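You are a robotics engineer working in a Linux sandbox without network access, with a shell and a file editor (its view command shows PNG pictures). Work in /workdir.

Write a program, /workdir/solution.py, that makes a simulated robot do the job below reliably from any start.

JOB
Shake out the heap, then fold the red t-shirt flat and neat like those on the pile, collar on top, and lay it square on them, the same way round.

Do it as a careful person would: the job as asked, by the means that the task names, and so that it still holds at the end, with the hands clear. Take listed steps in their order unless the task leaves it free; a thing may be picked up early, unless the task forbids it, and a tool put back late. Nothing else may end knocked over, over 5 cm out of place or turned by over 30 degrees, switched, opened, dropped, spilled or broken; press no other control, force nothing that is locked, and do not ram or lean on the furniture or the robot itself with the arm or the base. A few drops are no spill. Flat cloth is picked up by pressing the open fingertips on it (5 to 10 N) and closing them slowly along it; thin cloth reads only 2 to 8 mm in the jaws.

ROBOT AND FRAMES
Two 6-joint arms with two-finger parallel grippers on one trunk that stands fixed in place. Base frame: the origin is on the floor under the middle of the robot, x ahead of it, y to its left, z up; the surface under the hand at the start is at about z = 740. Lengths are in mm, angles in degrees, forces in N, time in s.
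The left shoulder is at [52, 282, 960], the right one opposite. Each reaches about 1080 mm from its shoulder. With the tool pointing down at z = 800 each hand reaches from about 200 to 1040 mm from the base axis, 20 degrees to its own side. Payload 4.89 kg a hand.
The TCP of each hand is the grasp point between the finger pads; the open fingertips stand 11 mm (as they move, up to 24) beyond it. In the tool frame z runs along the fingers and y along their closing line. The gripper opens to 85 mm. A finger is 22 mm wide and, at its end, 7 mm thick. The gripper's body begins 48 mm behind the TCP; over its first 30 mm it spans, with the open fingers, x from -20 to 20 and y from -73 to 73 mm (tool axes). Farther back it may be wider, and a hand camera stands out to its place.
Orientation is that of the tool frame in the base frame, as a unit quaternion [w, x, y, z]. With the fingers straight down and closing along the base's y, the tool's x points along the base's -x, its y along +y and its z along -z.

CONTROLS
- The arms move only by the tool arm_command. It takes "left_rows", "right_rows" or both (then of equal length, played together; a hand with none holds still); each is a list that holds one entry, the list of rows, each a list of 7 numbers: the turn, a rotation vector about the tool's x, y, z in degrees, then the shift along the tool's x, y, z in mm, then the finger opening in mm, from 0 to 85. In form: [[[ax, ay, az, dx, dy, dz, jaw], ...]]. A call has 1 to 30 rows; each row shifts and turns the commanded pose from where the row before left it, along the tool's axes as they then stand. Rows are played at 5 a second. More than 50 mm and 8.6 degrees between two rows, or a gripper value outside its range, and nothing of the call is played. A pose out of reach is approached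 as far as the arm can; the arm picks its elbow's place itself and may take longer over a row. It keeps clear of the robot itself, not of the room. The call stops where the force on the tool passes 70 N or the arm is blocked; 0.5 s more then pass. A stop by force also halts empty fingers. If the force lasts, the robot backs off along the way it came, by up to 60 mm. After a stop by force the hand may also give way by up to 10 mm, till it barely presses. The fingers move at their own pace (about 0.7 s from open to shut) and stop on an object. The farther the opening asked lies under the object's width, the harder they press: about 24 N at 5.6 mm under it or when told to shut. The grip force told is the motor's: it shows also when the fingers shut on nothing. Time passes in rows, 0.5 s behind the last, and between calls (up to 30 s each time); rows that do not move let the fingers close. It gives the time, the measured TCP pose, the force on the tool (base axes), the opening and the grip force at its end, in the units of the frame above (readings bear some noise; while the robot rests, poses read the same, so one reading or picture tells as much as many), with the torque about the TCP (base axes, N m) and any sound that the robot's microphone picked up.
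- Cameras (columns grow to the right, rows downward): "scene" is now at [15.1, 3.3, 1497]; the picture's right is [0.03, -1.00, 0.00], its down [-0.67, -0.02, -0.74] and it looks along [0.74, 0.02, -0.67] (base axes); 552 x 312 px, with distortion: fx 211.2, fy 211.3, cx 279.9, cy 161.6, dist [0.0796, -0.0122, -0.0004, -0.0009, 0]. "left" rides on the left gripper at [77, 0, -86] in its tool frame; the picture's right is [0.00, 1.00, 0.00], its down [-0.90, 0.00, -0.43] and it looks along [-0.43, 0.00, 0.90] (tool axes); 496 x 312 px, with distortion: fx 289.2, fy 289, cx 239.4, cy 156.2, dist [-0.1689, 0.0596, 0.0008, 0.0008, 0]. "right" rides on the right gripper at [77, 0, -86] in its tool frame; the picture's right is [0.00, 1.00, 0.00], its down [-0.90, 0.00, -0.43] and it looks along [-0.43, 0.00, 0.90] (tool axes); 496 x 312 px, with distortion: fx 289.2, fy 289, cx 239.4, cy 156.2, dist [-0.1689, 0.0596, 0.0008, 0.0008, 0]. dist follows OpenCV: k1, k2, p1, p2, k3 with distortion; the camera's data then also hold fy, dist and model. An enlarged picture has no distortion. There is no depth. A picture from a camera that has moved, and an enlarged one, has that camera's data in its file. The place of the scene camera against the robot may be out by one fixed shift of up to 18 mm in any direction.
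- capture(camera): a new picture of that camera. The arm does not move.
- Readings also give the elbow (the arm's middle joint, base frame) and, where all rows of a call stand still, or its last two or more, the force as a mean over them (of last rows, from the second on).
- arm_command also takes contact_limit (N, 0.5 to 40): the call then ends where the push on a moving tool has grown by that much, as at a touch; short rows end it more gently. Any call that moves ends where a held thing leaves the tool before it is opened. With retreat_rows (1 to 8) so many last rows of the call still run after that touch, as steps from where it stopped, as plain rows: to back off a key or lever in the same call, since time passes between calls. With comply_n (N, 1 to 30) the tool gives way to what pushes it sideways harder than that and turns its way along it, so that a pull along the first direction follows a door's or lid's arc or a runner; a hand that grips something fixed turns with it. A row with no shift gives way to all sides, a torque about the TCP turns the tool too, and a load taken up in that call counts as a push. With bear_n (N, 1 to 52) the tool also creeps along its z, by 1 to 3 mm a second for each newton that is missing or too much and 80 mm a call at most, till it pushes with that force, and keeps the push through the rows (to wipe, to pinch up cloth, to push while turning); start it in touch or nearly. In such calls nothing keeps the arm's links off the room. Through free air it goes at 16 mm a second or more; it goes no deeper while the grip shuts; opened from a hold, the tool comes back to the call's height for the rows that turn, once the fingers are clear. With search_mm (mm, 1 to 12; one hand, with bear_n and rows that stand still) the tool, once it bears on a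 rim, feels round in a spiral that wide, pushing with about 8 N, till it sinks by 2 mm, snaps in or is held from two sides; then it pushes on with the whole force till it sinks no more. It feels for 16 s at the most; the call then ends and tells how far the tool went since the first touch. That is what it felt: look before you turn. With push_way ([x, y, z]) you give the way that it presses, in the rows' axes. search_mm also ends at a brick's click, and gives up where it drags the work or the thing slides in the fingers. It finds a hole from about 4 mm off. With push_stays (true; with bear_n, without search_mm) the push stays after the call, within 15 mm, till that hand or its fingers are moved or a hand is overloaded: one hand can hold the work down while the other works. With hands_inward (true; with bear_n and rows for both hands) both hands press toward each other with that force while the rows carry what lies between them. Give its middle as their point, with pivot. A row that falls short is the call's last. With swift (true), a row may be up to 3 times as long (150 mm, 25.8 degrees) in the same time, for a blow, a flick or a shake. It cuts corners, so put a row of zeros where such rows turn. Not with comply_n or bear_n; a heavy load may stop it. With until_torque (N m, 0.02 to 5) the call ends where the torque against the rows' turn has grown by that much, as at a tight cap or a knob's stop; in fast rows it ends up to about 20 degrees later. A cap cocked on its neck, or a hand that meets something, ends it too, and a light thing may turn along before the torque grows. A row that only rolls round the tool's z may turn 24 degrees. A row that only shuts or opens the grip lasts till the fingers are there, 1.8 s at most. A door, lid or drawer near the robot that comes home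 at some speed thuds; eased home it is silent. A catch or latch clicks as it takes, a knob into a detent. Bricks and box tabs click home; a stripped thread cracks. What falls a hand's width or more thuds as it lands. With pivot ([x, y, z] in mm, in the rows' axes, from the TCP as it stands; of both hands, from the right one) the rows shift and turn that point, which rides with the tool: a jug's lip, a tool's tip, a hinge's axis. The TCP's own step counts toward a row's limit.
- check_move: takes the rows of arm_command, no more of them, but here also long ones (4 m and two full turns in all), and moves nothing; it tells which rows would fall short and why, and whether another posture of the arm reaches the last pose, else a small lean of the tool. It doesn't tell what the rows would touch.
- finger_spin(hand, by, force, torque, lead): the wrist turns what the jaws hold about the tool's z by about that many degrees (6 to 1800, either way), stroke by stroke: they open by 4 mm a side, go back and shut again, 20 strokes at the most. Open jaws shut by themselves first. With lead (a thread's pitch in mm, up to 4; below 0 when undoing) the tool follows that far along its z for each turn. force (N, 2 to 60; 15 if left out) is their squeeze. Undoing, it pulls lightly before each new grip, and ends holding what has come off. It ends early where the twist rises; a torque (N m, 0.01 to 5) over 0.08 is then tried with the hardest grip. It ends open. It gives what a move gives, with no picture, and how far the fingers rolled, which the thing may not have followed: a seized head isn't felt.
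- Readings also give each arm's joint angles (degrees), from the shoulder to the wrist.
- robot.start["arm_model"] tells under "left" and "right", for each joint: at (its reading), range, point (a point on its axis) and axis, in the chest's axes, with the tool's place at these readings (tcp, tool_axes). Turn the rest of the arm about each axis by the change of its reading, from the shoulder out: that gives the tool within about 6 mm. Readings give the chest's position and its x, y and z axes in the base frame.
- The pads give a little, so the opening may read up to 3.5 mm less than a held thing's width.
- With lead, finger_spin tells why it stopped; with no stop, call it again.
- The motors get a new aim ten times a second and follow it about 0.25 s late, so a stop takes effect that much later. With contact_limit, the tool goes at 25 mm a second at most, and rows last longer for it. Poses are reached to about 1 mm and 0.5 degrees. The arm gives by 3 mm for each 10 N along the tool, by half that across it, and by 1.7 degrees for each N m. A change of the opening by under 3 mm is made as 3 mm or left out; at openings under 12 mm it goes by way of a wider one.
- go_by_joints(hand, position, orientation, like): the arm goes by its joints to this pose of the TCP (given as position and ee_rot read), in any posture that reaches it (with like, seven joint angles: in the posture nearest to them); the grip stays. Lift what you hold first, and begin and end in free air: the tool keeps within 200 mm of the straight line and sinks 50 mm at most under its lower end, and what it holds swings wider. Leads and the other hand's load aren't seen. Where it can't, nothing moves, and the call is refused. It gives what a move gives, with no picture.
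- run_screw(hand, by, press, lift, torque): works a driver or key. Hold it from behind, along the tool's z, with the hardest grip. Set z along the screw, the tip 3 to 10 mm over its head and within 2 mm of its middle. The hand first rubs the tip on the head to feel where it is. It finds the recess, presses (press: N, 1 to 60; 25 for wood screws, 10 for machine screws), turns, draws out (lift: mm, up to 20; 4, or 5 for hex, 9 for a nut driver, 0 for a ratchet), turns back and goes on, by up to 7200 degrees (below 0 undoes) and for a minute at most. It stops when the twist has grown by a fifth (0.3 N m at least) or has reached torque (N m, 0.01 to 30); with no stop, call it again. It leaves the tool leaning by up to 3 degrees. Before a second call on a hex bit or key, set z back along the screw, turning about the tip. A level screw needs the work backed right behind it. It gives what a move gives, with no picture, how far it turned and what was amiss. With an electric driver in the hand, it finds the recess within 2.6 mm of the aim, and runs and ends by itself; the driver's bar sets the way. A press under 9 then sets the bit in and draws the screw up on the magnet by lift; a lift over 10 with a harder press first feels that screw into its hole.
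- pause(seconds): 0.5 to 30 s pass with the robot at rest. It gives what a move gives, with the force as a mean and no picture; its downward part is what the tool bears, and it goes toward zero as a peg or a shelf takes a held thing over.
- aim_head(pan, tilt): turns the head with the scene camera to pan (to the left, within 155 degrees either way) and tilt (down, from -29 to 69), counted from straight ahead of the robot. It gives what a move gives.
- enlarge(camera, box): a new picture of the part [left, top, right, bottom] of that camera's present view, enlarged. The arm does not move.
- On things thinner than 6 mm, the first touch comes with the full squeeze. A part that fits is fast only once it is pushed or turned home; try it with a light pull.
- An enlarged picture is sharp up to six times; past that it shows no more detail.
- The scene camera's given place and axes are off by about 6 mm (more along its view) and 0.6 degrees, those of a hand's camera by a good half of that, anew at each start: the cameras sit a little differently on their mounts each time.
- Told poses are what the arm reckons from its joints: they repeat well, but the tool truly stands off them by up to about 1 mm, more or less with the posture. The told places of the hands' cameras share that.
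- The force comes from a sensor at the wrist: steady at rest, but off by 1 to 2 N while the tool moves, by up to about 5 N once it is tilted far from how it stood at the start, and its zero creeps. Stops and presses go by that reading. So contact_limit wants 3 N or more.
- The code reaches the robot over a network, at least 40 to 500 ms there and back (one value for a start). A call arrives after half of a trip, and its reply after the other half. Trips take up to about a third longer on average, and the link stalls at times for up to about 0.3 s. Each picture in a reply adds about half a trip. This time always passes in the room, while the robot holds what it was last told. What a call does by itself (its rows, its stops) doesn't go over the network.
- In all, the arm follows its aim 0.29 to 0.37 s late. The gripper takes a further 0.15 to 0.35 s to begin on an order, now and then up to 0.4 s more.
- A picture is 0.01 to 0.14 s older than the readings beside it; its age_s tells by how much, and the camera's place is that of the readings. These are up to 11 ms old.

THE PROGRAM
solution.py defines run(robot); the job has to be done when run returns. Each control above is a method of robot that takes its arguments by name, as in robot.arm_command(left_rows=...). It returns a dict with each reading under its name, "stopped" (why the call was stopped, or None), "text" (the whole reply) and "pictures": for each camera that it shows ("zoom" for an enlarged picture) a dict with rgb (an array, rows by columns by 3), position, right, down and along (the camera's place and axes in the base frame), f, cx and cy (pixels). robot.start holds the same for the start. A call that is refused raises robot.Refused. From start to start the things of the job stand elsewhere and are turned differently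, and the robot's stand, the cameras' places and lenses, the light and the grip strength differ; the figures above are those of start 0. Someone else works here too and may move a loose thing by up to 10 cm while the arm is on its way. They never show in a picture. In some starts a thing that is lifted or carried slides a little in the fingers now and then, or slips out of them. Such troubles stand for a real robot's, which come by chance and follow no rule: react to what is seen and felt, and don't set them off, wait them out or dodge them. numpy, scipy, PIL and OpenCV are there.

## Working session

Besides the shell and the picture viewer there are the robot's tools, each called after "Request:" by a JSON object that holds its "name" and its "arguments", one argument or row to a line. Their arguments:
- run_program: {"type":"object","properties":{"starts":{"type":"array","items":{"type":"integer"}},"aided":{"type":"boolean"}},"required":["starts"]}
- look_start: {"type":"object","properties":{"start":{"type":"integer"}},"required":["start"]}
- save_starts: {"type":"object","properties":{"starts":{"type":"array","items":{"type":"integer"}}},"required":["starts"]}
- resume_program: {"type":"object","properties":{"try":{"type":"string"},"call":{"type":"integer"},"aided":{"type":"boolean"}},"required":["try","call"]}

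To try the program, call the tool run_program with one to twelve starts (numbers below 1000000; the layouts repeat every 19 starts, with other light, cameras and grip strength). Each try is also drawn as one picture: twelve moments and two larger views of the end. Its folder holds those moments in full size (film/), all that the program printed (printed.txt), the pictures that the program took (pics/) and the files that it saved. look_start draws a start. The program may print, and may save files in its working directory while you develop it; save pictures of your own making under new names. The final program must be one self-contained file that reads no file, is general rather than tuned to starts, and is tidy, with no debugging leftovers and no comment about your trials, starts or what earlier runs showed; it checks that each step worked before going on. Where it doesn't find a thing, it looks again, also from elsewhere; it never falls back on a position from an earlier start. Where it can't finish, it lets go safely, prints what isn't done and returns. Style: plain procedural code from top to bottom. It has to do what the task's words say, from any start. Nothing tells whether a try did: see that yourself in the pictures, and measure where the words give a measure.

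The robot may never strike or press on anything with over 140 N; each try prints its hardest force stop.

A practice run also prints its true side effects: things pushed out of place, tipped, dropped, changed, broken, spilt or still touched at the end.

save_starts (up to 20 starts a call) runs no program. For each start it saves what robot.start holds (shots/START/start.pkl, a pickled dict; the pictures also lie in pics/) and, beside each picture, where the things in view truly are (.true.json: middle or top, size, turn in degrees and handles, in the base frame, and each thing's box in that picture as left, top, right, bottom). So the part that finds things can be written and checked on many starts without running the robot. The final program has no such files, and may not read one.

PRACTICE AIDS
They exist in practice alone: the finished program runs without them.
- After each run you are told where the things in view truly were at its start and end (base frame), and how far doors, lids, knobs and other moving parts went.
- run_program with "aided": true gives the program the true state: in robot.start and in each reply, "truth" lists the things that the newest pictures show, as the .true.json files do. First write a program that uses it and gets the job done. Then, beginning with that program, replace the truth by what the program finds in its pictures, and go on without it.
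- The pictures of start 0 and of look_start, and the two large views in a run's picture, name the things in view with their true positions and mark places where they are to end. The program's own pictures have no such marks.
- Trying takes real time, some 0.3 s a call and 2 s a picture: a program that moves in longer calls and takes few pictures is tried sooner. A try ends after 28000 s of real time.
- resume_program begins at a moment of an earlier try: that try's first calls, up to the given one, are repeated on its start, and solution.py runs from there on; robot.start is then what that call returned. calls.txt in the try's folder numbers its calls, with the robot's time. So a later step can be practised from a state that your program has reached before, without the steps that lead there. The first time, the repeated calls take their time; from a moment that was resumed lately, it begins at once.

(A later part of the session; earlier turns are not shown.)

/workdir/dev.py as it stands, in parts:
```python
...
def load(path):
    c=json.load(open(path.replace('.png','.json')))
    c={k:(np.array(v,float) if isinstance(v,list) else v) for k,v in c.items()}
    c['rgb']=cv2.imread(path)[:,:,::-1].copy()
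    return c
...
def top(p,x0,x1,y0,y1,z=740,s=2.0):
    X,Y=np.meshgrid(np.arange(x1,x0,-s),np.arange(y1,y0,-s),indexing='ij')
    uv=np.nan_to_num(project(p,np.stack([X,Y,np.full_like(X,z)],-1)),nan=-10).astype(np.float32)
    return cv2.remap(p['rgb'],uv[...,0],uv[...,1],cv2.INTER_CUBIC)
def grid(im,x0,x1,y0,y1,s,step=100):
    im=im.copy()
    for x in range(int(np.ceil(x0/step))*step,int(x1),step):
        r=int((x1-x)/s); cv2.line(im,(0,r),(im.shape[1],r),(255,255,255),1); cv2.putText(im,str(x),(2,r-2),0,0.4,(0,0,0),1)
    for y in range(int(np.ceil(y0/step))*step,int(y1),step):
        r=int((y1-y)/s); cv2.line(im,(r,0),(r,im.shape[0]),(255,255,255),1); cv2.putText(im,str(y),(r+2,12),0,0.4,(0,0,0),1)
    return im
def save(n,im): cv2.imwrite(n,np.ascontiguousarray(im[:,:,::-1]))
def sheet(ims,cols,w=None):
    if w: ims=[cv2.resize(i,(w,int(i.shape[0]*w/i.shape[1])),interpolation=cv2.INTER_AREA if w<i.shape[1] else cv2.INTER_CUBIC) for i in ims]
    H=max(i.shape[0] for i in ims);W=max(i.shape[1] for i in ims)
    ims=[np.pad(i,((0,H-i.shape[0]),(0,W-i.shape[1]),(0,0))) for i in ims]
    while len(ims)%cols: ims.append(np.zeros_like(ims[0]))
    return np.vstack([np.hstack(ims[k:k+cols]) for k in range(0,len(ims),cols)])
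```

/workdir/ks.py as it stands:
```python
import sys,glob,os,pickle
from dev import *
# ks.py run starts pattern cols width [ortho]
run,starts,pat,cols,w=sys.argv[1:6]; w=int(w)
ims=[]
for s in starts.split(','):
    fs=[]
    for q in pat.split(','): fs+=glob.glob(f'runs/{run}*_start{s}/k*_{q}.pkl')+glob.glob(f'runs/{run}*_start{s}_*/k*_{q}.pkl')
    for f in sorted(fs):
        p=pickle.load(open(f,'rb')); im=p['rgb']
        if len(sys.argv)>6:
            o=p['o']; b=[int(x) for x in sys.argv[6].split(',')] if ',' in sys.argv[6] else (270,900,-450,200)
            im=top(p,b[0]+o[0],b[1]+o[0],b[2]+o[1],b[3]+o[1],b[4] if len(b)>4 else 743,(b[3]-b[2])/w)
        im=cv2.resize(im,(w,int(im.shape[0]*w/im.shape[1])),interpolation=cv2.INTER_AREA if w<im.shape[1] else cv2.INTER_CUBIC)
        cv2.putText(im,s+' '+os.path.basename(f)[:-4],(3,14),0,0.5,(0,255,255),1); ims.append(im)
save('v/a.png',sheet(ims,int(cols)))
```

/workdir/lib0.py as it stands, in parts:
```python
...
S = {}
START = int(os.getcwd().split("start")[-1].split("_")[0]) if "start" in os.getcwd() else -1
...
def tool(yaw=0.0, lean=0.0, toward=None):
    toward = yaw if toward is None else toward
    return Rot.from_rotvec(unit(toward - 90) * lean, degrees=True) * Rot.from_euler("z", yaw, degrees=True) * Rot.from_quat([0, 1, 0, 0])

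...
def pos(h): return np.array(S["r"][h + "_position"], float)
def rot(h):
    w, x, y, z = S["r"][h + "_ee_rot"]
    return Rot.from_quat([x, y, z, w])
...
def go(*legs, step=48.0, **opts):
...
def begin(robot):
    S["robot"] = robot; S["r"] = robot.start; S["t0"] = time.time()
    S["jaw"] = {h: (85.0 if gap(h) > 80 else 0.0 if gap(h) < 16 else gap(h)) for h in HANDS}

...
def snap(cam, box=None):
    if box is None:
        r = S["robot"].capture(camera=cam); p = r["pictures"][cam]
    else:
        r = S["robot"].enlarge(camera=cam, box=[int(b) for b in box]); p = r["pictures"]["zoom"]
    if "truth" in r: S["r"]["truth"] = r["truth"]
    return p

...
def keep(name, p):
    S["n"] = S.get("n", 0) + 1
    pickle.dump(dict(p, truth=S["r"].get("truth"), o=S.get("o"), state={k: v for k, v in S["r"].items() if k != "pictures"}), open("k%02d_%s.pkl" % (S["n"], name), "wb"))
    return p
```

View /workdir/v/b.png

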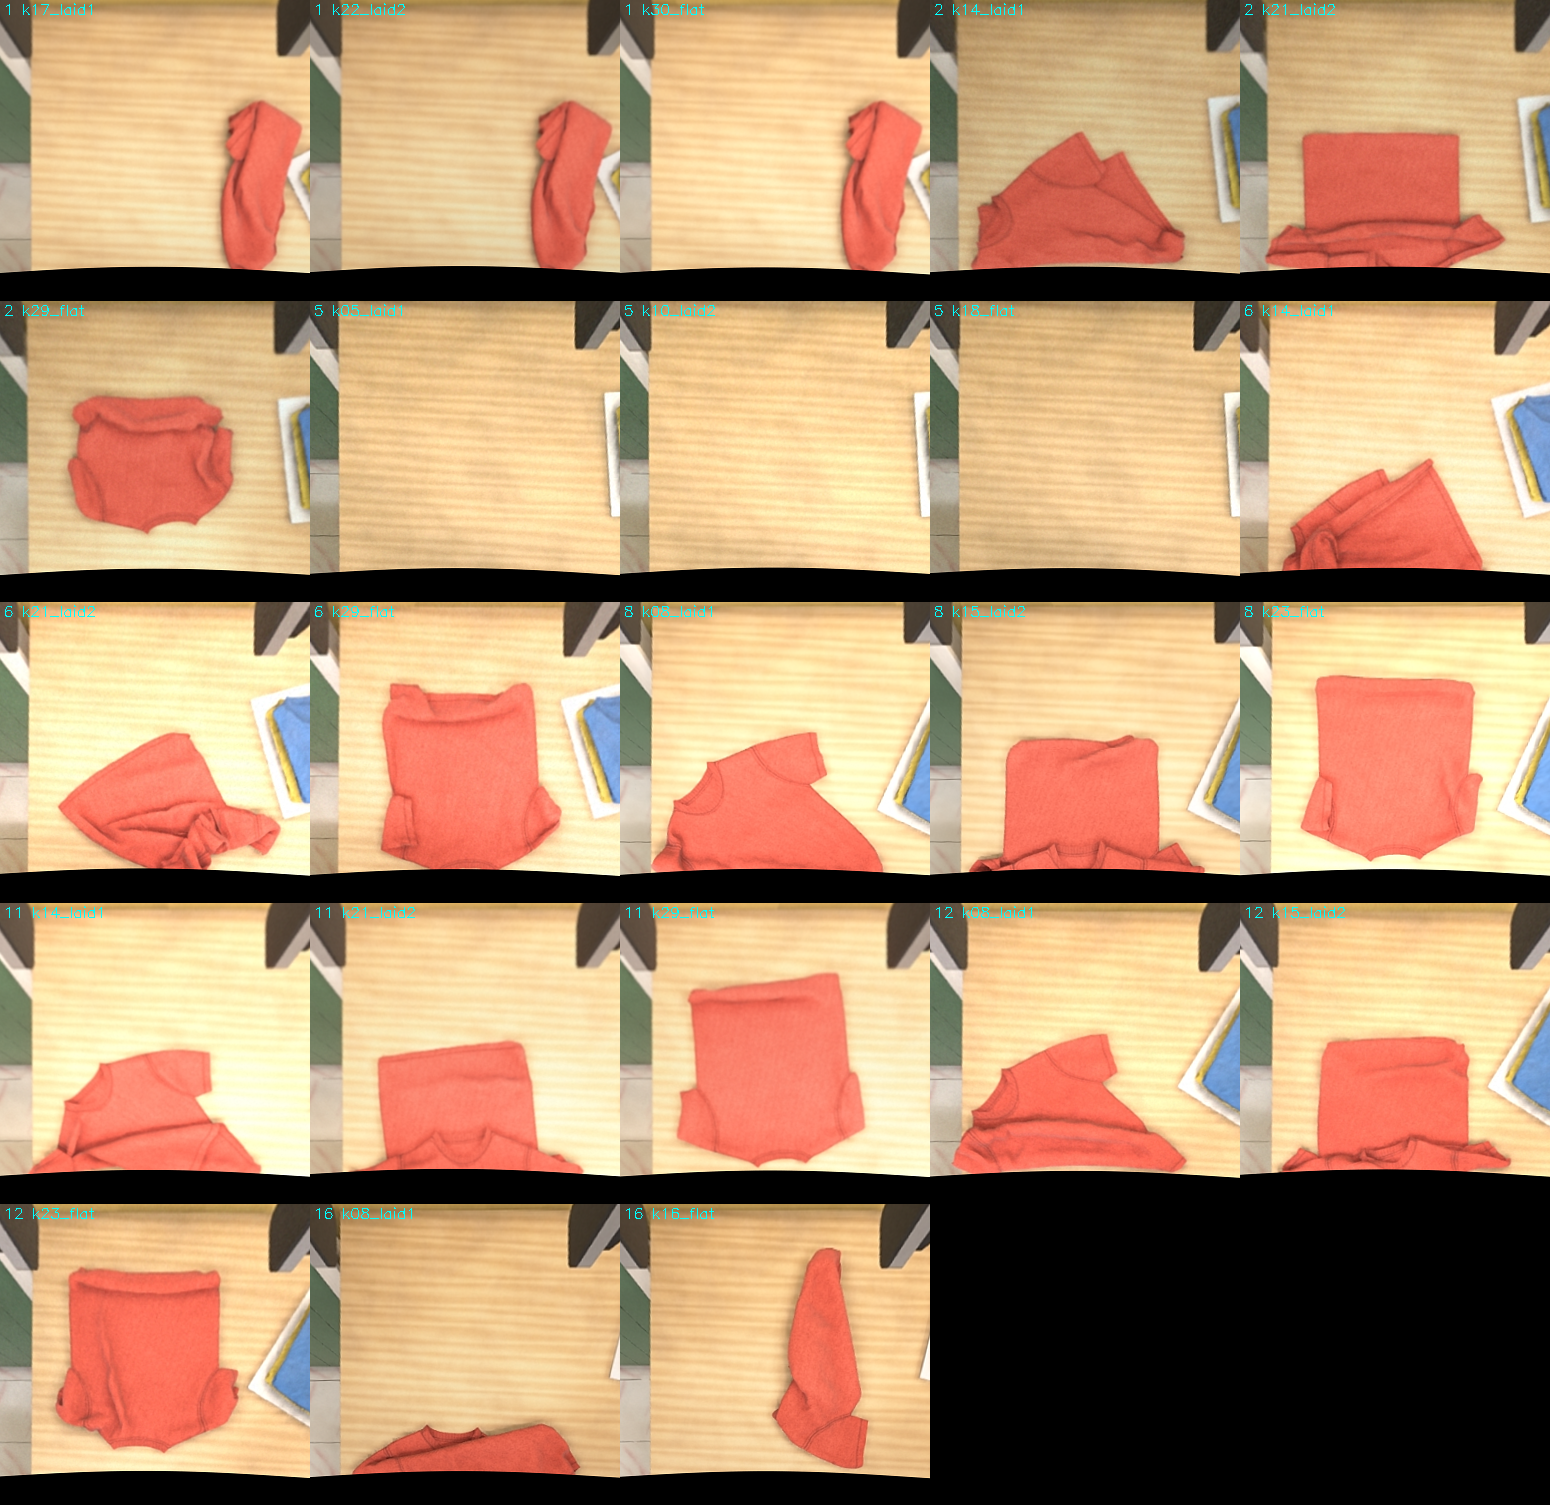

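View /workdir/v/a.png

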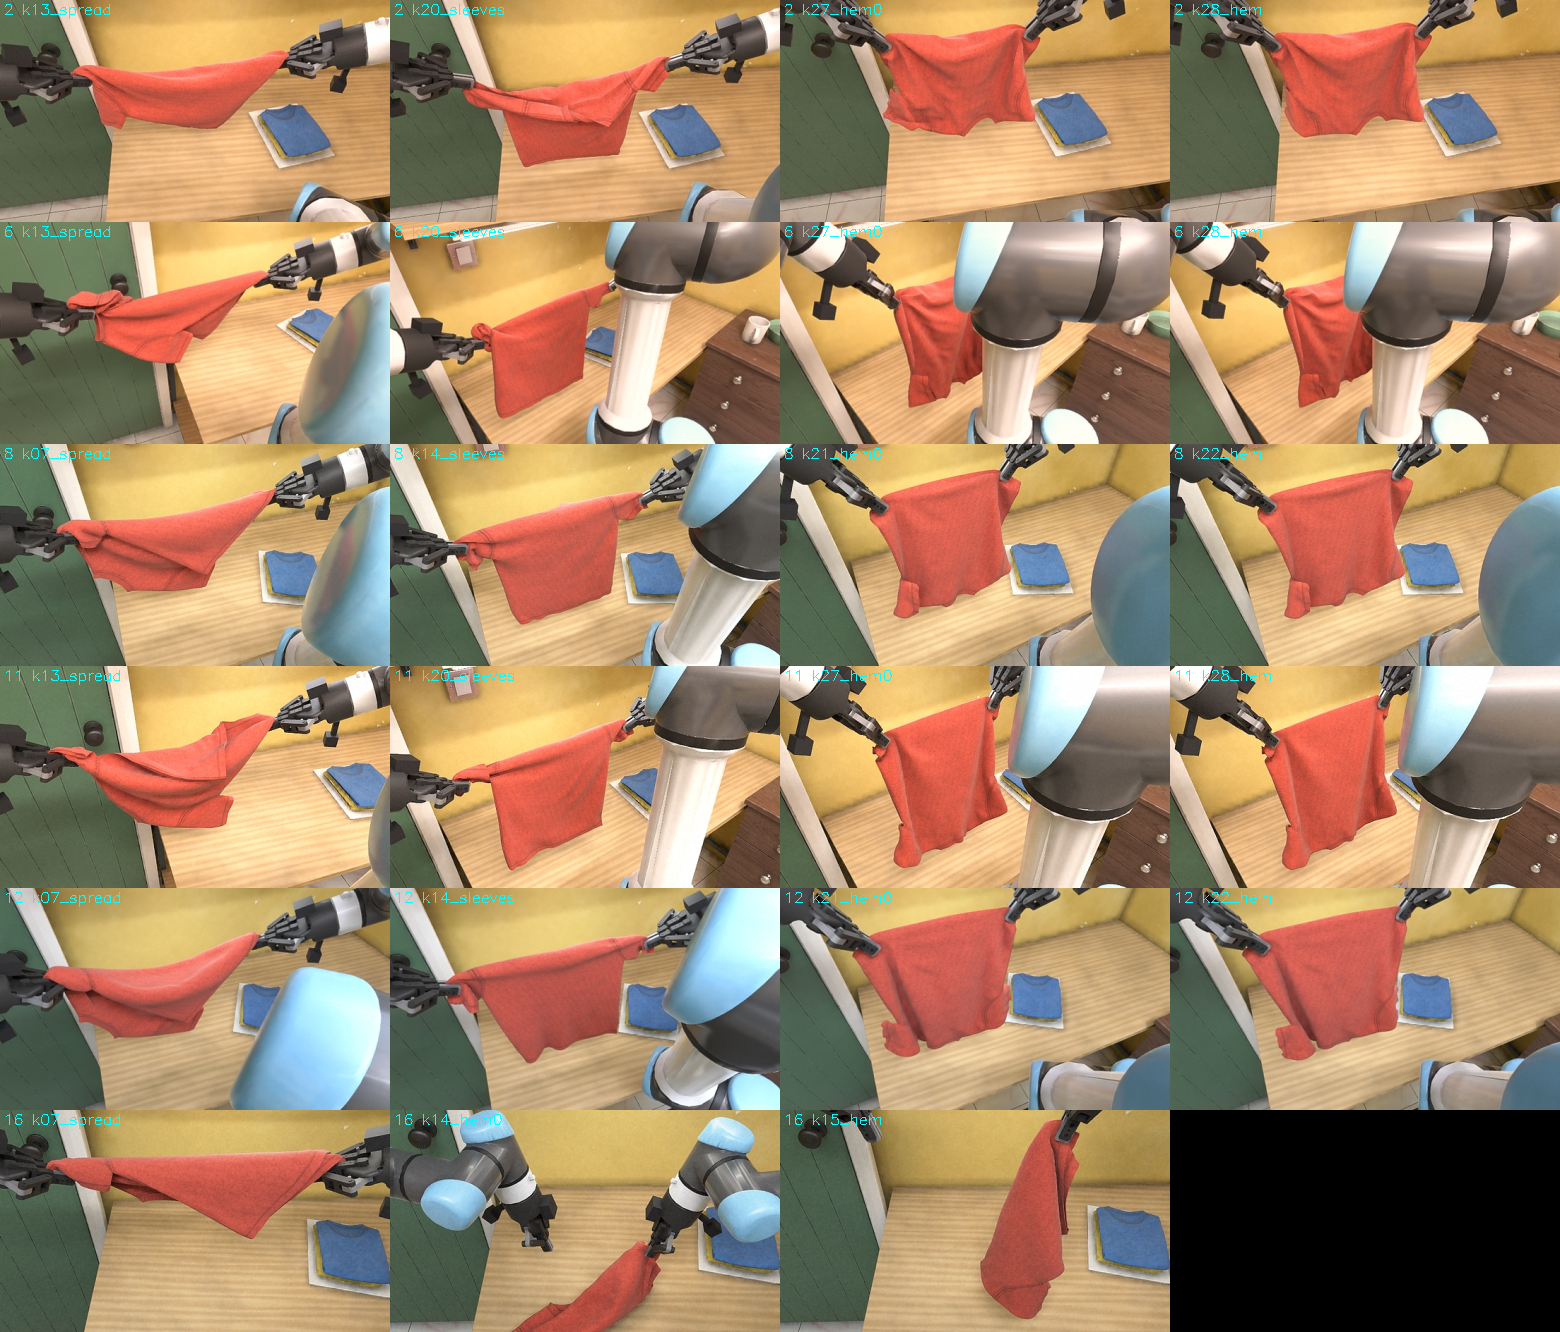

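```bash
cd /workdir; for s in 0 3 5 9 14 1 16; do echo == $s; cut -c1-170 runs/006_start$s/log.txt | sed -E "s/real=[0-9]+ //; s/\], \[[-0-9., ]+\], /], /g" | grep -v '^tip' | head -$([ $s = 1 ] && echo 34 || echo 15) | tail -$([ $s = 1 ] && echo 26 || echo 13); done; grep -h -E "stopped|!!" runs/006_start{2,6,8,12}/log.txt | cut -c1-170; python3 ks.py 006 0,9,14,5,3 tip 6 260
```

```text
== 0
hang t=12.4 ('l', [446.5, 178.8, 1099.6], 85.1) ('r', [470.0, -88.8, 1450.3], 7.6)
     T [[491, -73, 1278], [545, -66, 1218], [546, -6, 1259]] 0.12 1477.0
seen t=15.7 ('l', [476.0, 20.5, 1249.3], 85.1) ('r', [470.3, -88.3, 1450.8], 7.6)
     T [[490, -71, 1278], [543, -66, 1218], [544, -6, 1258]] 0.12 1477.0
took t=20.3 ('l', [539.7, -73.6, 1245.5], 5.3) ('r', [470.3, -88.4, 1450.6], 7.6)
     T [[509, -112, 1287], [577, -121, 1234], [567, -68, 1263]] 0.09 1477.0
hang2 t=25.3 ('l', [469.6, 89.2, 1450.4], 5.3) ('r', [446.6, -177.3, 1049.2], 85.1)
     T [[415, 119, 1153], [477, 78, 1418], [494, 99, 1461]] 0.09 1507.0
seen t=28.6 ('l', [469.2, 89.1, 1450.5], 5.3) ('r', [385.1, -49.9, 1161.4], 85.1)
     T [[411, 115, 1152], [477, 78, 1417], [494, 99, 1461]] 0.09 1506.0
took t=33.0 ('l', [469.5, 89.2, 1450.2], 5.3) ('r', [442.4, 59.3, 1151.6], 3.9)
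     T [[406, 109, 1151], [476, 78, 1418], [493, 99, 1461]] 0.08 1507.0
hang2 t=38.0 ('l', [445.8, 178.0, 1049.3], 84.8) ('r', [469.3, -90.5, 1450.2], 3.9)
== 3
     T [[832, -60, 742], [718, -170, 741], [786, -219, 745]] 0.19 839.0
hang t=13.0 ('l', [446.6, 178.8, 1100.0], 85.2) ('r', [468.2, -90.7, 1448.4], 6.7)
     T [[482, -30, 1275], [485, -76, 1205], [555, -58, 1243]] 0.12 1475.0
seen t=17.6 ('l', [425.6, 34.1, 1229.8], 85.2) ('r', [468.2, -90.6, 1448.4], 6.7)
     T [[482, -30, 1275], [486, -76, 1204], [555, -58, 1243]] 0.12 1475.0
took t=23.3 ('l', [484.4, -74.7, 1218.6], 2.4) ('r', [468.2, -90.7, 1448.3], 6.7)
     T [[495, -47, 1273], [496, -106, 1204], [555, -78, 1243]] 0.1 1475.0
hang2 t=28.5 ('l', [469.2, 90.8, 1449.6], 2.4) ('r', [447.5, -179.4, 1050.0], 85.2)
     T [[397, 132, 969], [488, 66, 1435], [518, 104, 1229]] 0.11 1464.0
seen t=33.6 ('l', [469.3, 91.2, 1449.5], 2.4) ('r', [450.9, 167.9, 993.4], 85.2)
     T [[431, 159, 971], [488, 67, 1435], [527, 106, 1231]] 0.11 1464.0
took t=37.4 ('l', [469.2, 90.8, 1449.5], 2.4) ('r', [497.2, 266.5, 991.9], 0.0)
     T [[506, 257, 1010], [488, 66, 1435], [527, 113, 1233]] 0.12 1464.0
== 5
     T [[776, -96, 733], [639, -177, 741], [697, -237, 745]] 0.2 851.0
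hang t=10.9 ('l', [396.8, 179.0, 1099.8], 85.3) ('r', [421.8, -89.3, 1451.2], 0.0)
     T [[776, -96, 733], [639, -177, 741], [697, -237, 745]] 0.2 851.0
seen t=15.1 ('l', [601.4, -37.6, 776.4], 85.3) ('r', [422.3, -89.6, 1450.6], 0.0)
     T [[776, -96, 733], [639, -177, 741], [697, -237, 745]] 0.2 851.0
took t=19.9 ('l', [680.0, -160.5, 762.3], 4.4) ('r', [421.5, -89.3, 1450.7], 0.0)
     T [[774, -99, 736], [686, -184, 741], [712, -264, 748]] 0.18 847.0
D 738.7734767843253
spread t=23.0 ('l', [425.2, 214.1, 1147.8], 4.4) ('r', [422.8, -513.5, 1149.3], 0.0)
     T [[400, 198, 1005], [385, 87, 821], [437, 72, 802]] 0.13 1166.0
shaken t=25.1 ('l', [419.4, 213.4, 1150.8], 4.4) ('r', [420.0, -514.8, 1149.9], 0.0)
     T [[426, 197, 994], [381, 129, 812], [444, 112, 794]] 0.11 1167.0
held {'left': 1, 'right': 1}
== 9
hang t=13.2 ('l', [346.8, 178.9, 1100.4], 85.3) ('r', [370.4, -90.4, 1449.7], 6.7)
     T [[400, -68, 1280], [467, -42, 1218], [390, 15, 1248]] 0.12 1475.0
seen t=17.5 ('l', [387.4, 39.0, 1243.9], 85.3) ('r', [370.5, -90.6, 1449.7], 6.7)
     T [[402, -69, 1280], [470, -46, 1218], [395, 8, 1247]] 0.11 1475.0
took t=23.6 ('l', [437.9, -68.6, 1232.3], 3.2) ('r', [370.5, -90.5, 1449.7], 6.7)
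     T [[418, -95, 1286], [458, -102, 1218], [428, -50, 1249]] 0.08 1475.0
hang2 t=29.0 ('l', [370.0, 89.7, 1449.9], 3.2) ('r', [347.3, -178.1, 1049.5], 84.7)
     T [[389, 96, 1162], [389, 58, 1433], [361, 109, 1467]] 0.09 1509.0
seen t=33.8 ('l', [370.0, 89.5, 1450.0], 3.2) ('r', [288.5, -36.9, 1166.5], 84.7)
     T [[390, 93, 1162], [389, 58, 1434], [360, 109, 1467]] 0.09 1509.0
took t=40.5 ('l', [369.9, 89.5, 1450.0], 3.2) ('r', [344.3, 74.1, 1155.5], 3.5)
     T [[400, 124, 1164], [390, 59, 1434], [360, 109, 1467]] 0.08 1509.0
hang2 t=46.0 ('l', [347.4, 179.6, 1050.2], 85.3) ('r', [370.1, -89.7, 1450.2], 3.5)
== 14
shut t=8.0 ('l', [446.4, 178.9, 1100.5], 85.1) ('r', [811.4, -106.0, 816.2], 7.2)
     T [[827, -26, 742], [718, -143, 741], [789, -187, 745]] 0.19 838.0
hang t=12.7 ('l', [446.5, 178.9, 1100.4], 85.1) ('r', [468.4, -91.5, 1448.3], 6.4)
     T [[478, -72, 1281], [550, -80, 1213], [536, 2, 1250]] 0.12 1475.0
seen t=16.7 ('l', [476.1, 40.5, 1234.1], 85.1) ('r', [468.4, -91.6, 1448.3], 6.7)
     T [[478, -74, 1281], [551, -85, 1214], [535, -2, 1249]] 0.12 1475.0
took t=24.0 ('l', [532.6, -68.4, 1224.4], 1.6) ('r', [468.4, -91.5, 1448.3], 6.7)
     T [[483, -89, 1283], [543, -121, 1222], [559, -55, 1255]] 0.1 1475.0
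stopped: stopped in row 2 (left hand): the held thing left the tool; the commanded pose is now the measured one
hang2 t=26.3 ('l', [532.7, -68.5, 1224.4], 0.0) ('r', [465.2, -126.8, 1439.6], 85.1)
     T [[469, -100, 742], [380, -132, 756], [467, -277, 750]] 0.32 793.0
== 1
hang2 t=28.5 ('l', [519.1, 90.3, 1449.4], 5.6) ('r', [497.4, -178.4, 1049.8], 85.1)
     T [[520, 124, 1156], [529, 73, 1429], [547, 122, 1308]] 0.1 1481.0
seen t=31.6 ('l', [518.6, 90.2, 1449.7], 5.6) ('r', [445.0, -89.7, 1141.0], 85.1)
     T [[505, 130, 1157], [530, 73, 1429], [541, 124, 1309]] 0.1 1481.0
took t=38.5 ('l', [519.1, 90.2, 1449.3], 5.6) ('r', [503.1, 19.4, 1127.8], 6.3)
     T [[494, 135, 1157], [529, 73, 1429], [540, 123, 1309]] 0.1 1481.0
hang2 t=43.7 ('l', [497.4, 178.8, 1049.9], 85.1) ('r', [518.5, -91.1, 1450.5], 6.3)
     T [[473, -51, 1391], [571, -47, 1092], [561, -119, 1094]] 0.1 1476.0
seen t=46.7 ('l', [460.1, -2.6, 1108.4], 85.1) ('r', [518.6, -90.9, 1450.5], 6.3)
     T [[473, -52, 1391], [571, -42, 1092], [566, -122, 1094]] 0.1 1476.0
took t=50.5 ('l', [520.6, -108.7, 1098.5], 5.9) ('r', [519.0, -91.0, 1450.2], 6.3)
     T [[472, -52, 1391], [566, -98, 1090], [561, -145, 1097]] 0.1 1476.0
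hang2 t=55.5 ('l', [520.3, 90.9, 1449.4], 5.9) ('r', [497.4, -178.9, 1050.4], 85.1)
     T [[531, 155, 1103], [534, 60, 1417], [524, 40, 1436]] 0.09 1487.0
seen t=58.6 ('l', [519.4, 90.6, 1448.9], 5.9) ('r', [485.5, -9.8, 1121.4], 85.1)
     T [[528, 150, 1101], [534, 60, 1416], [524, 40, 1436]] 0.09 1486.0
took t=65.4 ('l', [519.6, 90.6, 1448.7], 5.9) ('r', [546.9, 98.7, 1111.9], 3.6)
     T [[545, 153, 1101], [533, 60, 1417], [524, 39, 1436]] 0.09 1486.0
hang2 t=70.3 ('l', [497.6, 179.3, 1050.1], 85.1) ('r', [518.2, -90.3, 1450.2], 3.6)
     T [[503, -66, 1442], [533, -84, 1028], [558, -56, 1068]] 0.09 1475.0
seen t=73.4 ('l', [427.1, 62.7, 1101.4], 85.1) ('r', [518.4, -90.6, 1449.9], 3.6)
     T [[503, -67, 1441], [535, -88, 1028], [565, -62, 1067]] 0.09 1475.0
took t=76.7 ('l', [485.7, -37.3, 1079.3], 0.0) ('r', [517.8, -90.5, 1449.7], 3.6)
     T [[503, -67, 1441], [534, -92, 1028], [561, -65, 1067]] 0.09 1475.0
D 482.7541817529911
spread t=81.0 ('l', [520.0, 86.0, 1149.7], 85.1) ('r', [520.3, -386.5, 1149.8], 3.6)
== 16
hang t=13.8 ('l', [447.0, 178.9, 1100.0], 85.2) ('r', [470.4, -91.3, 1448.8], 6.5)
     T [[487, -48, 1283], [573, -65, 1238], [513, 5, 1262]] 0.12 1479.0
seen t=17.2 ('l', [387.5, 72.4, 1232.8], 85.2) ('r', [470.1, -91.7, 1449.0], 6.5)
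     T [[487, -48, 1283], [574, -64, 1238], [514, 5, 1263]] 0.12 1480.0
took t=21.2 ('l', [446.1, -36.7, 1221.4], 2.4) ('r', [469.9, -91.6, 1448.9], 6.5)
     T [[490, -52, 1282], [575, -65, 1239], [508, -1, 1261]] 0.11 1480.0
hang2 t=26.2 ('l', [470.5, 89.8, 1449.6], 2.4) ('r', [446.2, -178.5, 1050.4], 85.2)
     T [[420, 90, 1152], [481, 107, 1030], [490, 173, 1277]] 0.12 1475.0
seen t=29.6 ('l', [470.6, 89.8, 1449.6], 2.4) ('r', [461.0, 40.7, 1029.8], 85.2)
     T [[423, 91, 1151], [483, 109, 1030], [486, 174, 1278]] 0.12 1475.0
took t=33.8 ('l', [470.5, 89.7, 1449.6], 2.4) ('r', [483.7, 106.9, 1024.7], 4.3)
     T [[416, 73, 1151], [491, 121, 1033], [496, 175, 1279]] 0.09 1475.0
D 425.4528058433742
  !! right hand out of reach, approached as far as the arm can: row 17 (row 17: the arm would meet the robot's body; short by 29.0 mm and 3.0 degrees)
  !! right hand out of reach, approached as far as the arm can: row 17 (row 17: the arm would meet the robot's body; short by 28.0 mm and 3.0 degrees)
stopped: stopped in row 16 (left hand): the held thing left the tool; the commanded pose is now the measured one
stopped: stopped in row 24 (left hand): the arm was blocked (forearm on something outside); the commanded pose is now the measured one
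  !! the left forearm leant on something, up to 129 N
  !! right hand out of reach, approached as far as the arm can: row 16 (row 16: the arm would meet the robot's body; short by 3.0 mm and 0.0 degrees)
  !! right hand out of reach, approached as far as the arm can: row 17 (row 17: the arm would meet the robot's body; short by 34.0 mm and 4.0 degrees)
stopped: stopped in row 24 (left hand): the arm was blocked; the commanded pose is now the measured one
  !! the left forearm leant on something, up to 78 N
stopped: stopped in row 4 (left hand): the arm was blocked (forearm on something outside); the commanded pose is now the measured one
  !! the left forearm leant on something, up to 52 N
  !! the left forearm leant on something, up to 20 N
```

View /workdir/v/a.png

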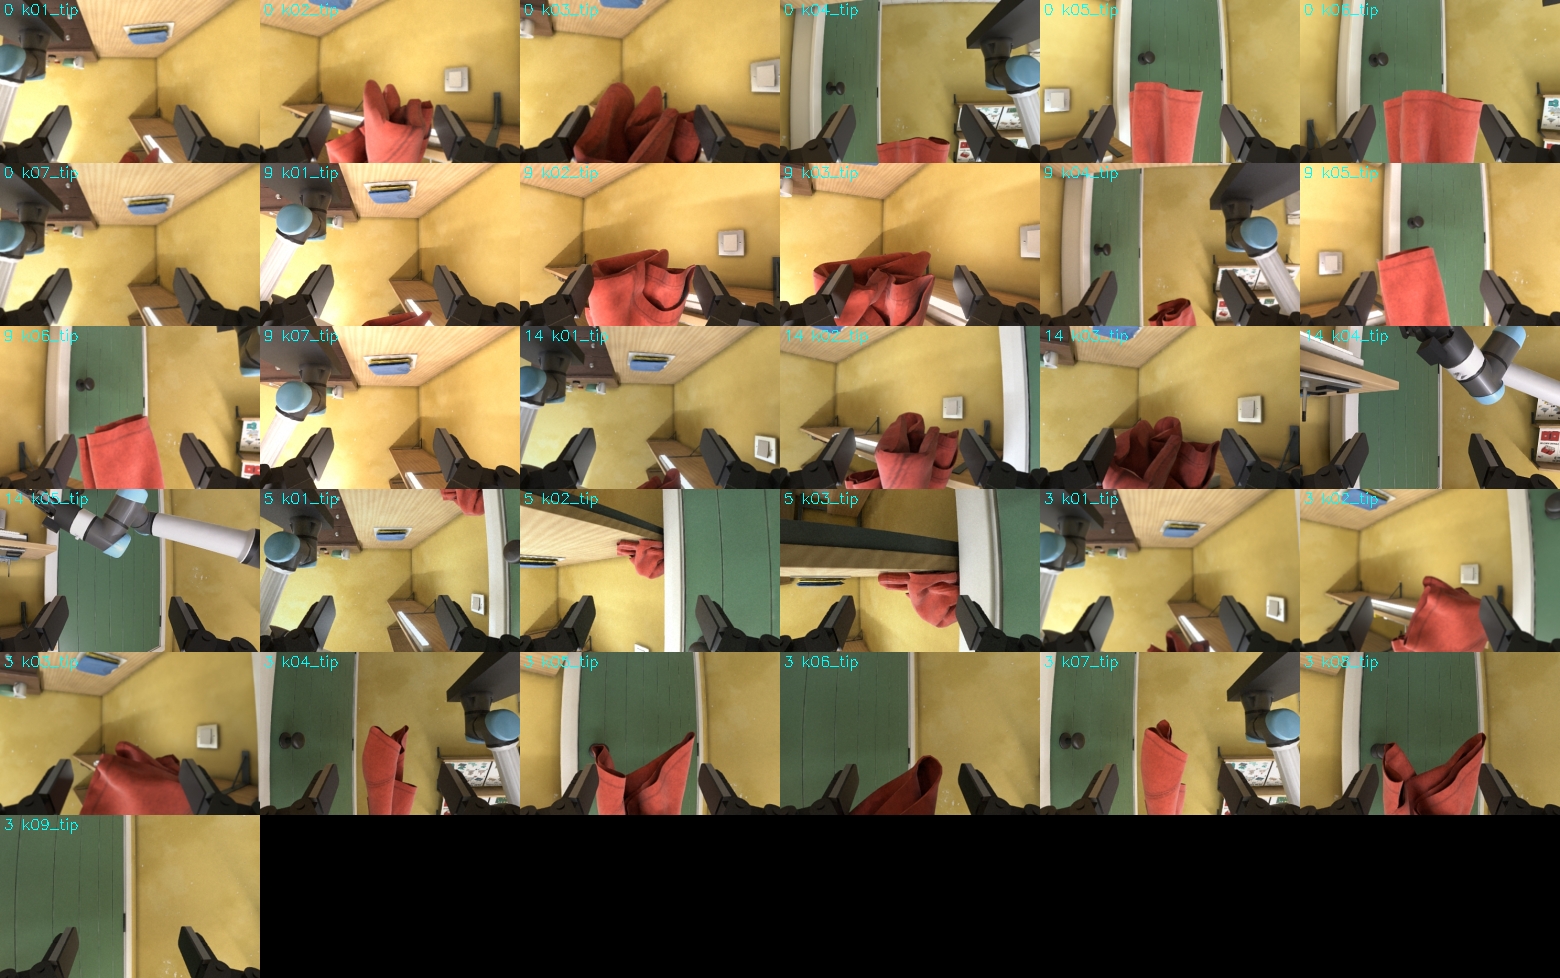

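```bash
cd /workdir; python3 - <<'EOF'
from dev import *
import glob
ims=[]
for s in (12,8):
    for n in ('k17_press','k19_pinched','k20_pinched'):
        f=glob.glob(f'runs/006_start{s}/{n}.pkl')[0]; ims.append(pickle.load(open(f,'rb'))['rgb'])
for s in (12,8,6):
    f=glob.glob(f'runs/006_start{s}/*flat_zoom.pkl')[0]; ims.append(pickle.load(open(f,'rb'))['rgb'])
save('v/a.png',sheet(ims,3))
p=pickle.load(open('runs/006_start8/k08_laid1.pkl','rb')); o=p['o']
a=top(p,300+o[0],700+o[0],-380+o[1],170+o[1],743,0.7)
p=pickle.load(open('runs/006_start8/k23_flat.pkl','rb'))
b=top(p,330+o[0],780+o[0],-380+o[1],120+o[1],743,0.7)
save('v/b.png',sheet([grid(a,300,700,-380,170,0.7,50),grid(b,330,780,-380,120,0.7,50)],2))
EOF
for s in 12 6 2; do tail -14 runs/006_start$s/log.txt | cut -c1-170| sed -E "s/real=[0-9]+ //"; done
```

```text
hem t=111.8 ('l', [391.8, -21.8, 1227.1], [1.6, -2.0, -0.2], 6.7) ('r', [390.5, -298.2, 1228.0], [0.1, 0.8, -0.3], 6.1)
     T [[389, -18, 1192], [391, -302, 1207], [387, -325, 917], [356, 9, 922], [372, -120, 862]] 0.14 1237.0
shaken t=115.8 ('l', [390.0, -21.8, 1230.4], [1.4, -2.1, 0.4], 6.7) ('r', [389.7, -298.9, 1230.3], [0.4, 1.7, -0.3], 6.1)
     T [[388, -18, 1195], [390, -302, 1209], [408, -310, 913], [363, 4, 919], [381, -120, 863]] 0.14 1239.0
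L 367.0
stopped: stopped in row 24 (left hand): the arm was blocked; the commanded pose is now the measured one
  !! the left forearm leant on something, up to 78 N
laid t=123.2 ('l', [681.7, -22.5, 796.1], [-1.1, 0.2, -1.0], 6.7) ('r', [682.8, -295.2, 795.8], [1.1, 1.1, -0.7], 6.1)
     T [[680, -16, 761], [684, -301, 775], [464, -334, 741], [465, 28, 741], [347, -139, 742]] 0.72 802.0
stopped: stopped in row 4 (left hand): the arm was blocked (forearm on something outside); the commanded pose is now the measured one
  !! the left forearm leant on something, up to 52 N
  !! the left forearm leant on something, up to 20 N
flat t=128.4 ('l', [329.9, 201.2, 1048.2], [0.6, -0.2, -0.1], 85.3) ('r', [409.3, -159.6, 1228.4], [-0.5, 1.1, 0.0], 85.3)
     T [[701, -13, 742], [698, -295, 752], [464, -334, 741], [465, 28, 741], [347, -139, 742]] 0.77 776.0
     T [[472, -224, 742], [621, -499, 750], [377, -659, 747], [393, -491, 782], [452, -535, 756]] 0.54 805.0
pinched t=132.4 ('l', [469.9, -245.3, 766.6], [-1.2, 0.6, 7.0], 3.6) ('r', [600.4, -491.2, 766.5], [-1.2, 0.8, 7.1], 7.3)
     T [[464, -232, 751], [610, -507, 749], [377, -659, 747], [396, -483, 780], [452, -538, 753]] 0.51 804.0
hem t=136.1 ('l', [440.3, -272.2, 1226.9], [-1.4, -0.6, 0.7], 3.6) ('r', [440.6, -547.3, 1226.9], [0.2, -1.1, -0.9], 6.4)
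     T [[441, -269, 1206], [441, -554, 1203], [407, -576, 916], [402, -320, 898], [445, -420, 842]] 0.15 1233.0
shaken t=139.5 ('l', [440.0, -271.6, 1230.2], [-2.0, -0.6, 1.2], 3.6) ('r', [439.9, -548.0, 1229.3], [-0.1, -0.5, -0.2], 6.4)
     T [[441, -268, 1209], [440, -554, 1206], [414, -578, 919], [411, -322, 900], [455, -417, 844]] 0.14 1236.0
L 386.0
stopped: stopped in row 24 (left hand): the arm was blocked (forearm on something outside); the commanded pose is now the measured one
  !! the left forearm leant on something, up to 129 N
laid t=146.8 ('l', [663.4, -271.1, 832.1], [-1.2, -0.8, 1.5], 3.6) ('r', [679.1, -549.1, 834.0], [0.2, -0.6, 0.0], 6.4)
     T [[664, -266, 812], [681, -557, 811], [465, -595, 745], [390, -320, 753], [341, -433, 742]] 0.73 837.0
flat t=153.6 ('l', [381.2, 149.3, 1050.4], [0.1, -0.3, 0.4], 85.1) ('r', [461.5, -409.4, 1229.0], [-0.6, -0.2, -0.9], 85.1)
     T [[730, -273, 744], [714, -553, 744], [465, -595, 745], [390, -320, 753], [341, -433, 742]] 0.79 777.0
hem 309.64657272445305 176.2967009708858
pressed t=126.8 ('l', [492.9, 90.3, 764.4], [-0.5, 0.2, 5.0], 50.3) ('r', [473.3, -182.7, 764.8], [-0.1, -1.1, 4.5], 50.3)
     T [[520, 106, 741], [503, -203, 741], [343, -294, 749], [311, 182, 751], [287, -71, 757]] 0.7 772.0
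pinched t=136.7 ('l', [492.8, 90.2, 767.9], [0.5, 0.3, 6.9], 4.4) ('r', [473.4, -182.3, 767.7], [0.8, -0.8, 5.4], 6.3)
     T [[498, 108, 741], [484, -202, 741], [345, -296, 749], [321, 181, 751], [287, -71, 757]] 0.68 769.0
hem t=140.5 ('l', [391.6, 78.6, 1228.0], [0.3, -1.1, -0.5], 4.4) ('r', [389.5, -196.1, 1227.4], [0.1, 1.2, 1.8], 6.3)
     T [[414, 63, 1111], [401, -176, 1073], [418, -194, 1025], [398, 120, 1020], [404, -98, 966]] 0.15 1236.0
shaken t=144.2 ('l', [390.7, 78.4, 1230.5], [0.7, -0.2, 0.0], 4.4) ('r', [390.6, -198.5, 1230.4], [0.4, 0.6, 2.3], 6.3)
     T [[412, 64, 1112], [404, -180, 1075], [417, -198, 1028], [430, 93, 1008], [401, -100, 967]] 0.15 1238.0
L 263.0
laid t=151.0 ('l', [602.8, 76.1, 774.8], [0.2, 0.3, -0.1], 4.4) ('r', [603.3, -196.9, 774.0], [0.1, 0.7, 2.8], 6.3)
     T [[569, 63, 742], [573, -171, 747], [550, -183, 741], [477, 73, 741], [388, -105, 742]] 0.51 786.0
flat t=157.8 ('l', [332.0, 299.5, 1049.9], [-0.3, -0.1, -0.3], 85.1) ('r', [410.0, -59.0, 1229.5], [0.1, -0.2, -0.2], 85.1)
     T [[568, 62, 742], [574, -172, 747], [549, -183, 741], [477, 73, 741], [388, -105, 742]] 0.52 788.0
```

View /workdir/v/a.png

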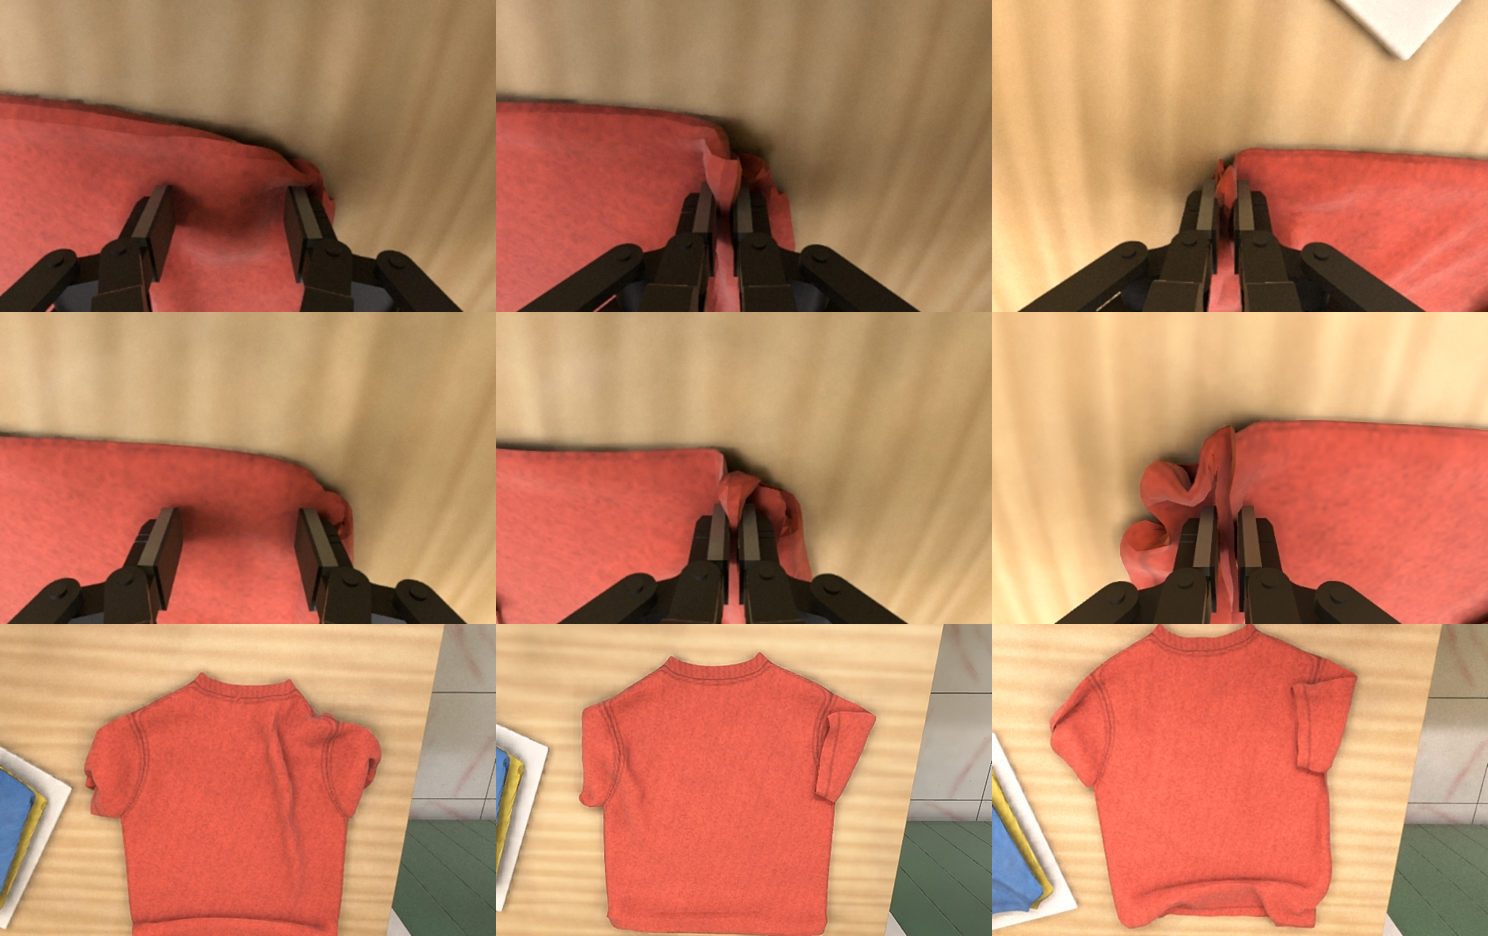

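View /workdir/v/b.png

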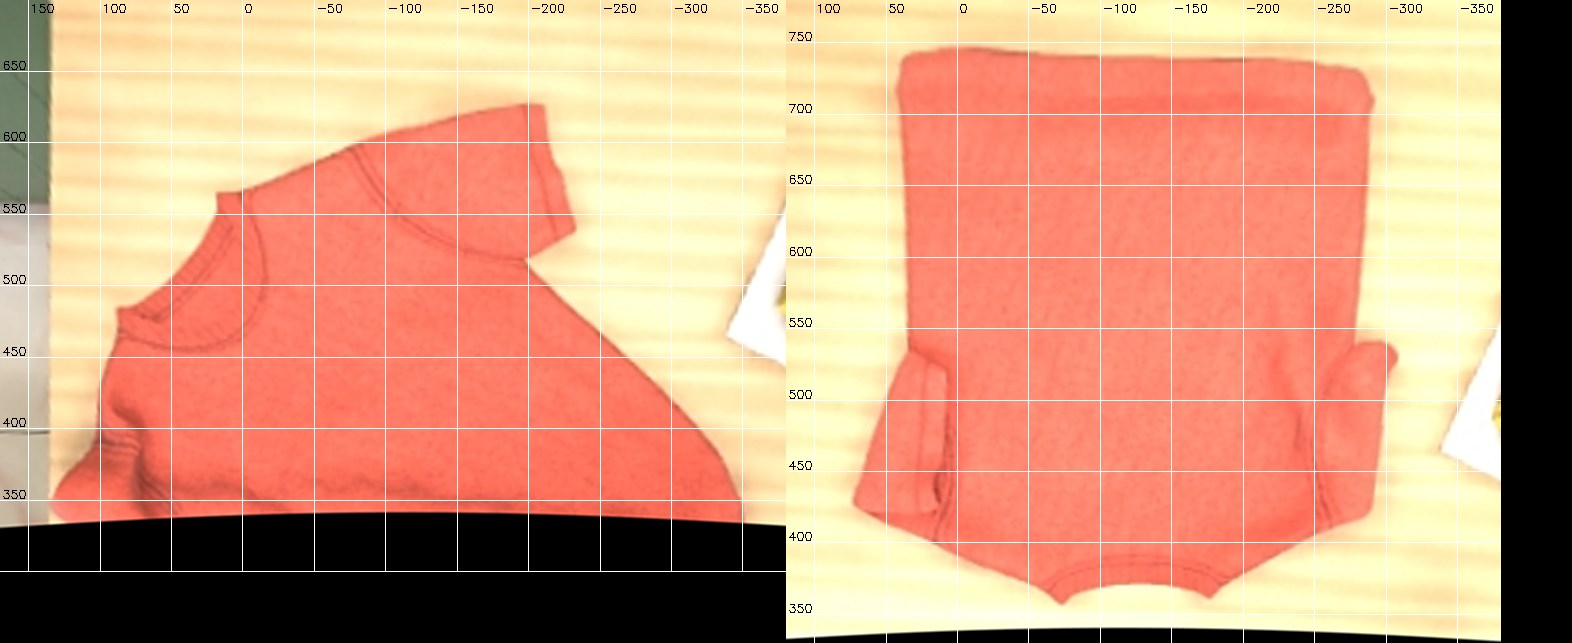

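```bash
cd /workdir; cat > e.py <<'EOF'
def run(robot):
    begin(robot); S["o"] = np.zeros(3)
    go({"right": ([450, -200, 950], tool()), "left": ([450, 300, 1000], tool())})
    rng = np.random.default_rng(START)
    out = []
    for k in range(140):
        h = "right"
        p = np.array([rng.uniform(200, 400), rng.uniform(-620, -100), rng.choice([765, 765, 850, 1000, 1200])])
        yaw, lean, to = rng.uniform(-45, 100), rng.uniform(0, 45), rng.uniform(0, 360)
        R = tool(yaw, lean, to)
        row = [*map(float, (rot(h).inv() * R).as_rotvec(degrees=True)), *map(float, rot(h).inv().apply(p - pos(h))), 40.0]
        r = robot.check_move(right_rows=[[row]])
        out.append((p, yaw, lean, to, r["text"]))
    pickle.dump(out, open("probe.pkl", "wb"))
    if START == 0:
        for p, R in (([450, -100, 1100], tool(0, 70)), ([450, 100, 1100], tool(0, 70)), ([400, -100, 1200], tool(0, 60)), ([450, 100, 950], tool(30, 50)), ([450, 0, 1250], tool(0, -12))):
            go({"left": ([300, 550, 1000], tool())}, {"right": (p, R)}); keep("room", snap("right"))
EOF
cat lib0.py e.py > solution.py
```

```text
(no output)
```

Request:
{"name": "run_program", "arguments": {
  "starts": [0,14]
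}}

```text
start 0: the program ran to its end; ended at 37 s after 151 calls; force stops 0; side effects: none; picture: runs/007_start0/film.png
truly, at the start (base frame, mm): red t-shirt middle [818.0, 15.0, 772.0], its own corners (two of the hem, then the upper outer ends) [[806.0, 93.0, 741.0], [821.0, 22.0, 741.0], [725.0, -44.0, 741.0], [885.0, 75.0, 741.0]], the middle of its top edge [804.0, -71.0, 745.0], 20% lying open; door middle [814.0, 599.0, 999.0], turned to 0.0 degrees (shut 0.0, open 100.0); light switch rocker middle [884.0, -50.0, 1193.0], turned to 7.0 degrees (shut -7.0, open 7.0)
truly, at the end (base frame, mm): red t-shirt middle [818.0, 15.0, 772.0], its own corners (two of the hem, then the upper outer ends) [[806.0, 93.0, 741.0], [821.0, 22.0, 741.0], [725.0, -44.0, 741.0], [885.0, 75.0, 741.0]], the middle of its top edge [804.0, -71.0, 745.0], 20% lying open
truly, parts that move: door turns from 0 (shut) to 100 (open) degrees: 0 at the start, 0 to 0 on the way, 0 at the end; light switch rocker turns from -7 (shut) to 7 (open) degrees: 7 at the start, 7 to 7 on the way, 7 at the end

start 14: the program ran to its end; ended at 31 s after 141 calls; force stops 0; side effects: none; picture: runs/007_start14/film.png
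truly, at the start (base frame, mm): red t-shirt middle [821.0, -106.0, 772.0], its own corners (two of the hem, then the upper outer ends) [[828.0, -27.0, 741.0], [827.0, -100.0, 741.0], [719.0, -143.0, 741.0], [885.0, -63.0, 744.0]], the middle of its top edge [789.0, -187.0, 745.0], 20% lying open; door middle [814.0, 499.0, 999.0], turned to 0.0 degrees (shut 0.0, open 100.0); light switch rocker middle [884.0, -150.0, 1193.0], turned to 7.0 degrees (shut -7.0, open 7.0); folded blue t-shirt middle [536.0, -601.0, 779.0], turned -92.0 degrees; folded yellow t-shirt middle [546.0, -600.0, 758.0], turned -95.0 degrees
truly, at the end (base frame, mm): red t-shirt middle [821.0, -106.0, 772.0], its own corners (two of the hem, then the upper outer ends) [[828.0, -27.0, 741.0], [827.0, -100.0, 741.0], [719.0, -143.0, 741.0], [885.0, -63.0, 744.0]], the middle of its top edge [789.0, -187.0, 745.0], 20% lying open; door middle [814.0, 499.0, 999.0], turned to 0.0 degrees (shut 0.0, open 100.0); folded blue t-shirt middle [536.0, -601.0, 779.0], turned -92.0 degrees; folded yellow t-shirt middle [546.0, -600.0, 758.0], turned -95.0 degrees
truly, parts that move: door turns from 0 (shut) to 100 (open) degrees: 0 at the start, 0 to 0 on the way, 0 at the end; light switch rocker turns from -7 (shut) to 7 (open) degrees: 7 at the start, 7 to 7 on the way, 7 at the end
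```

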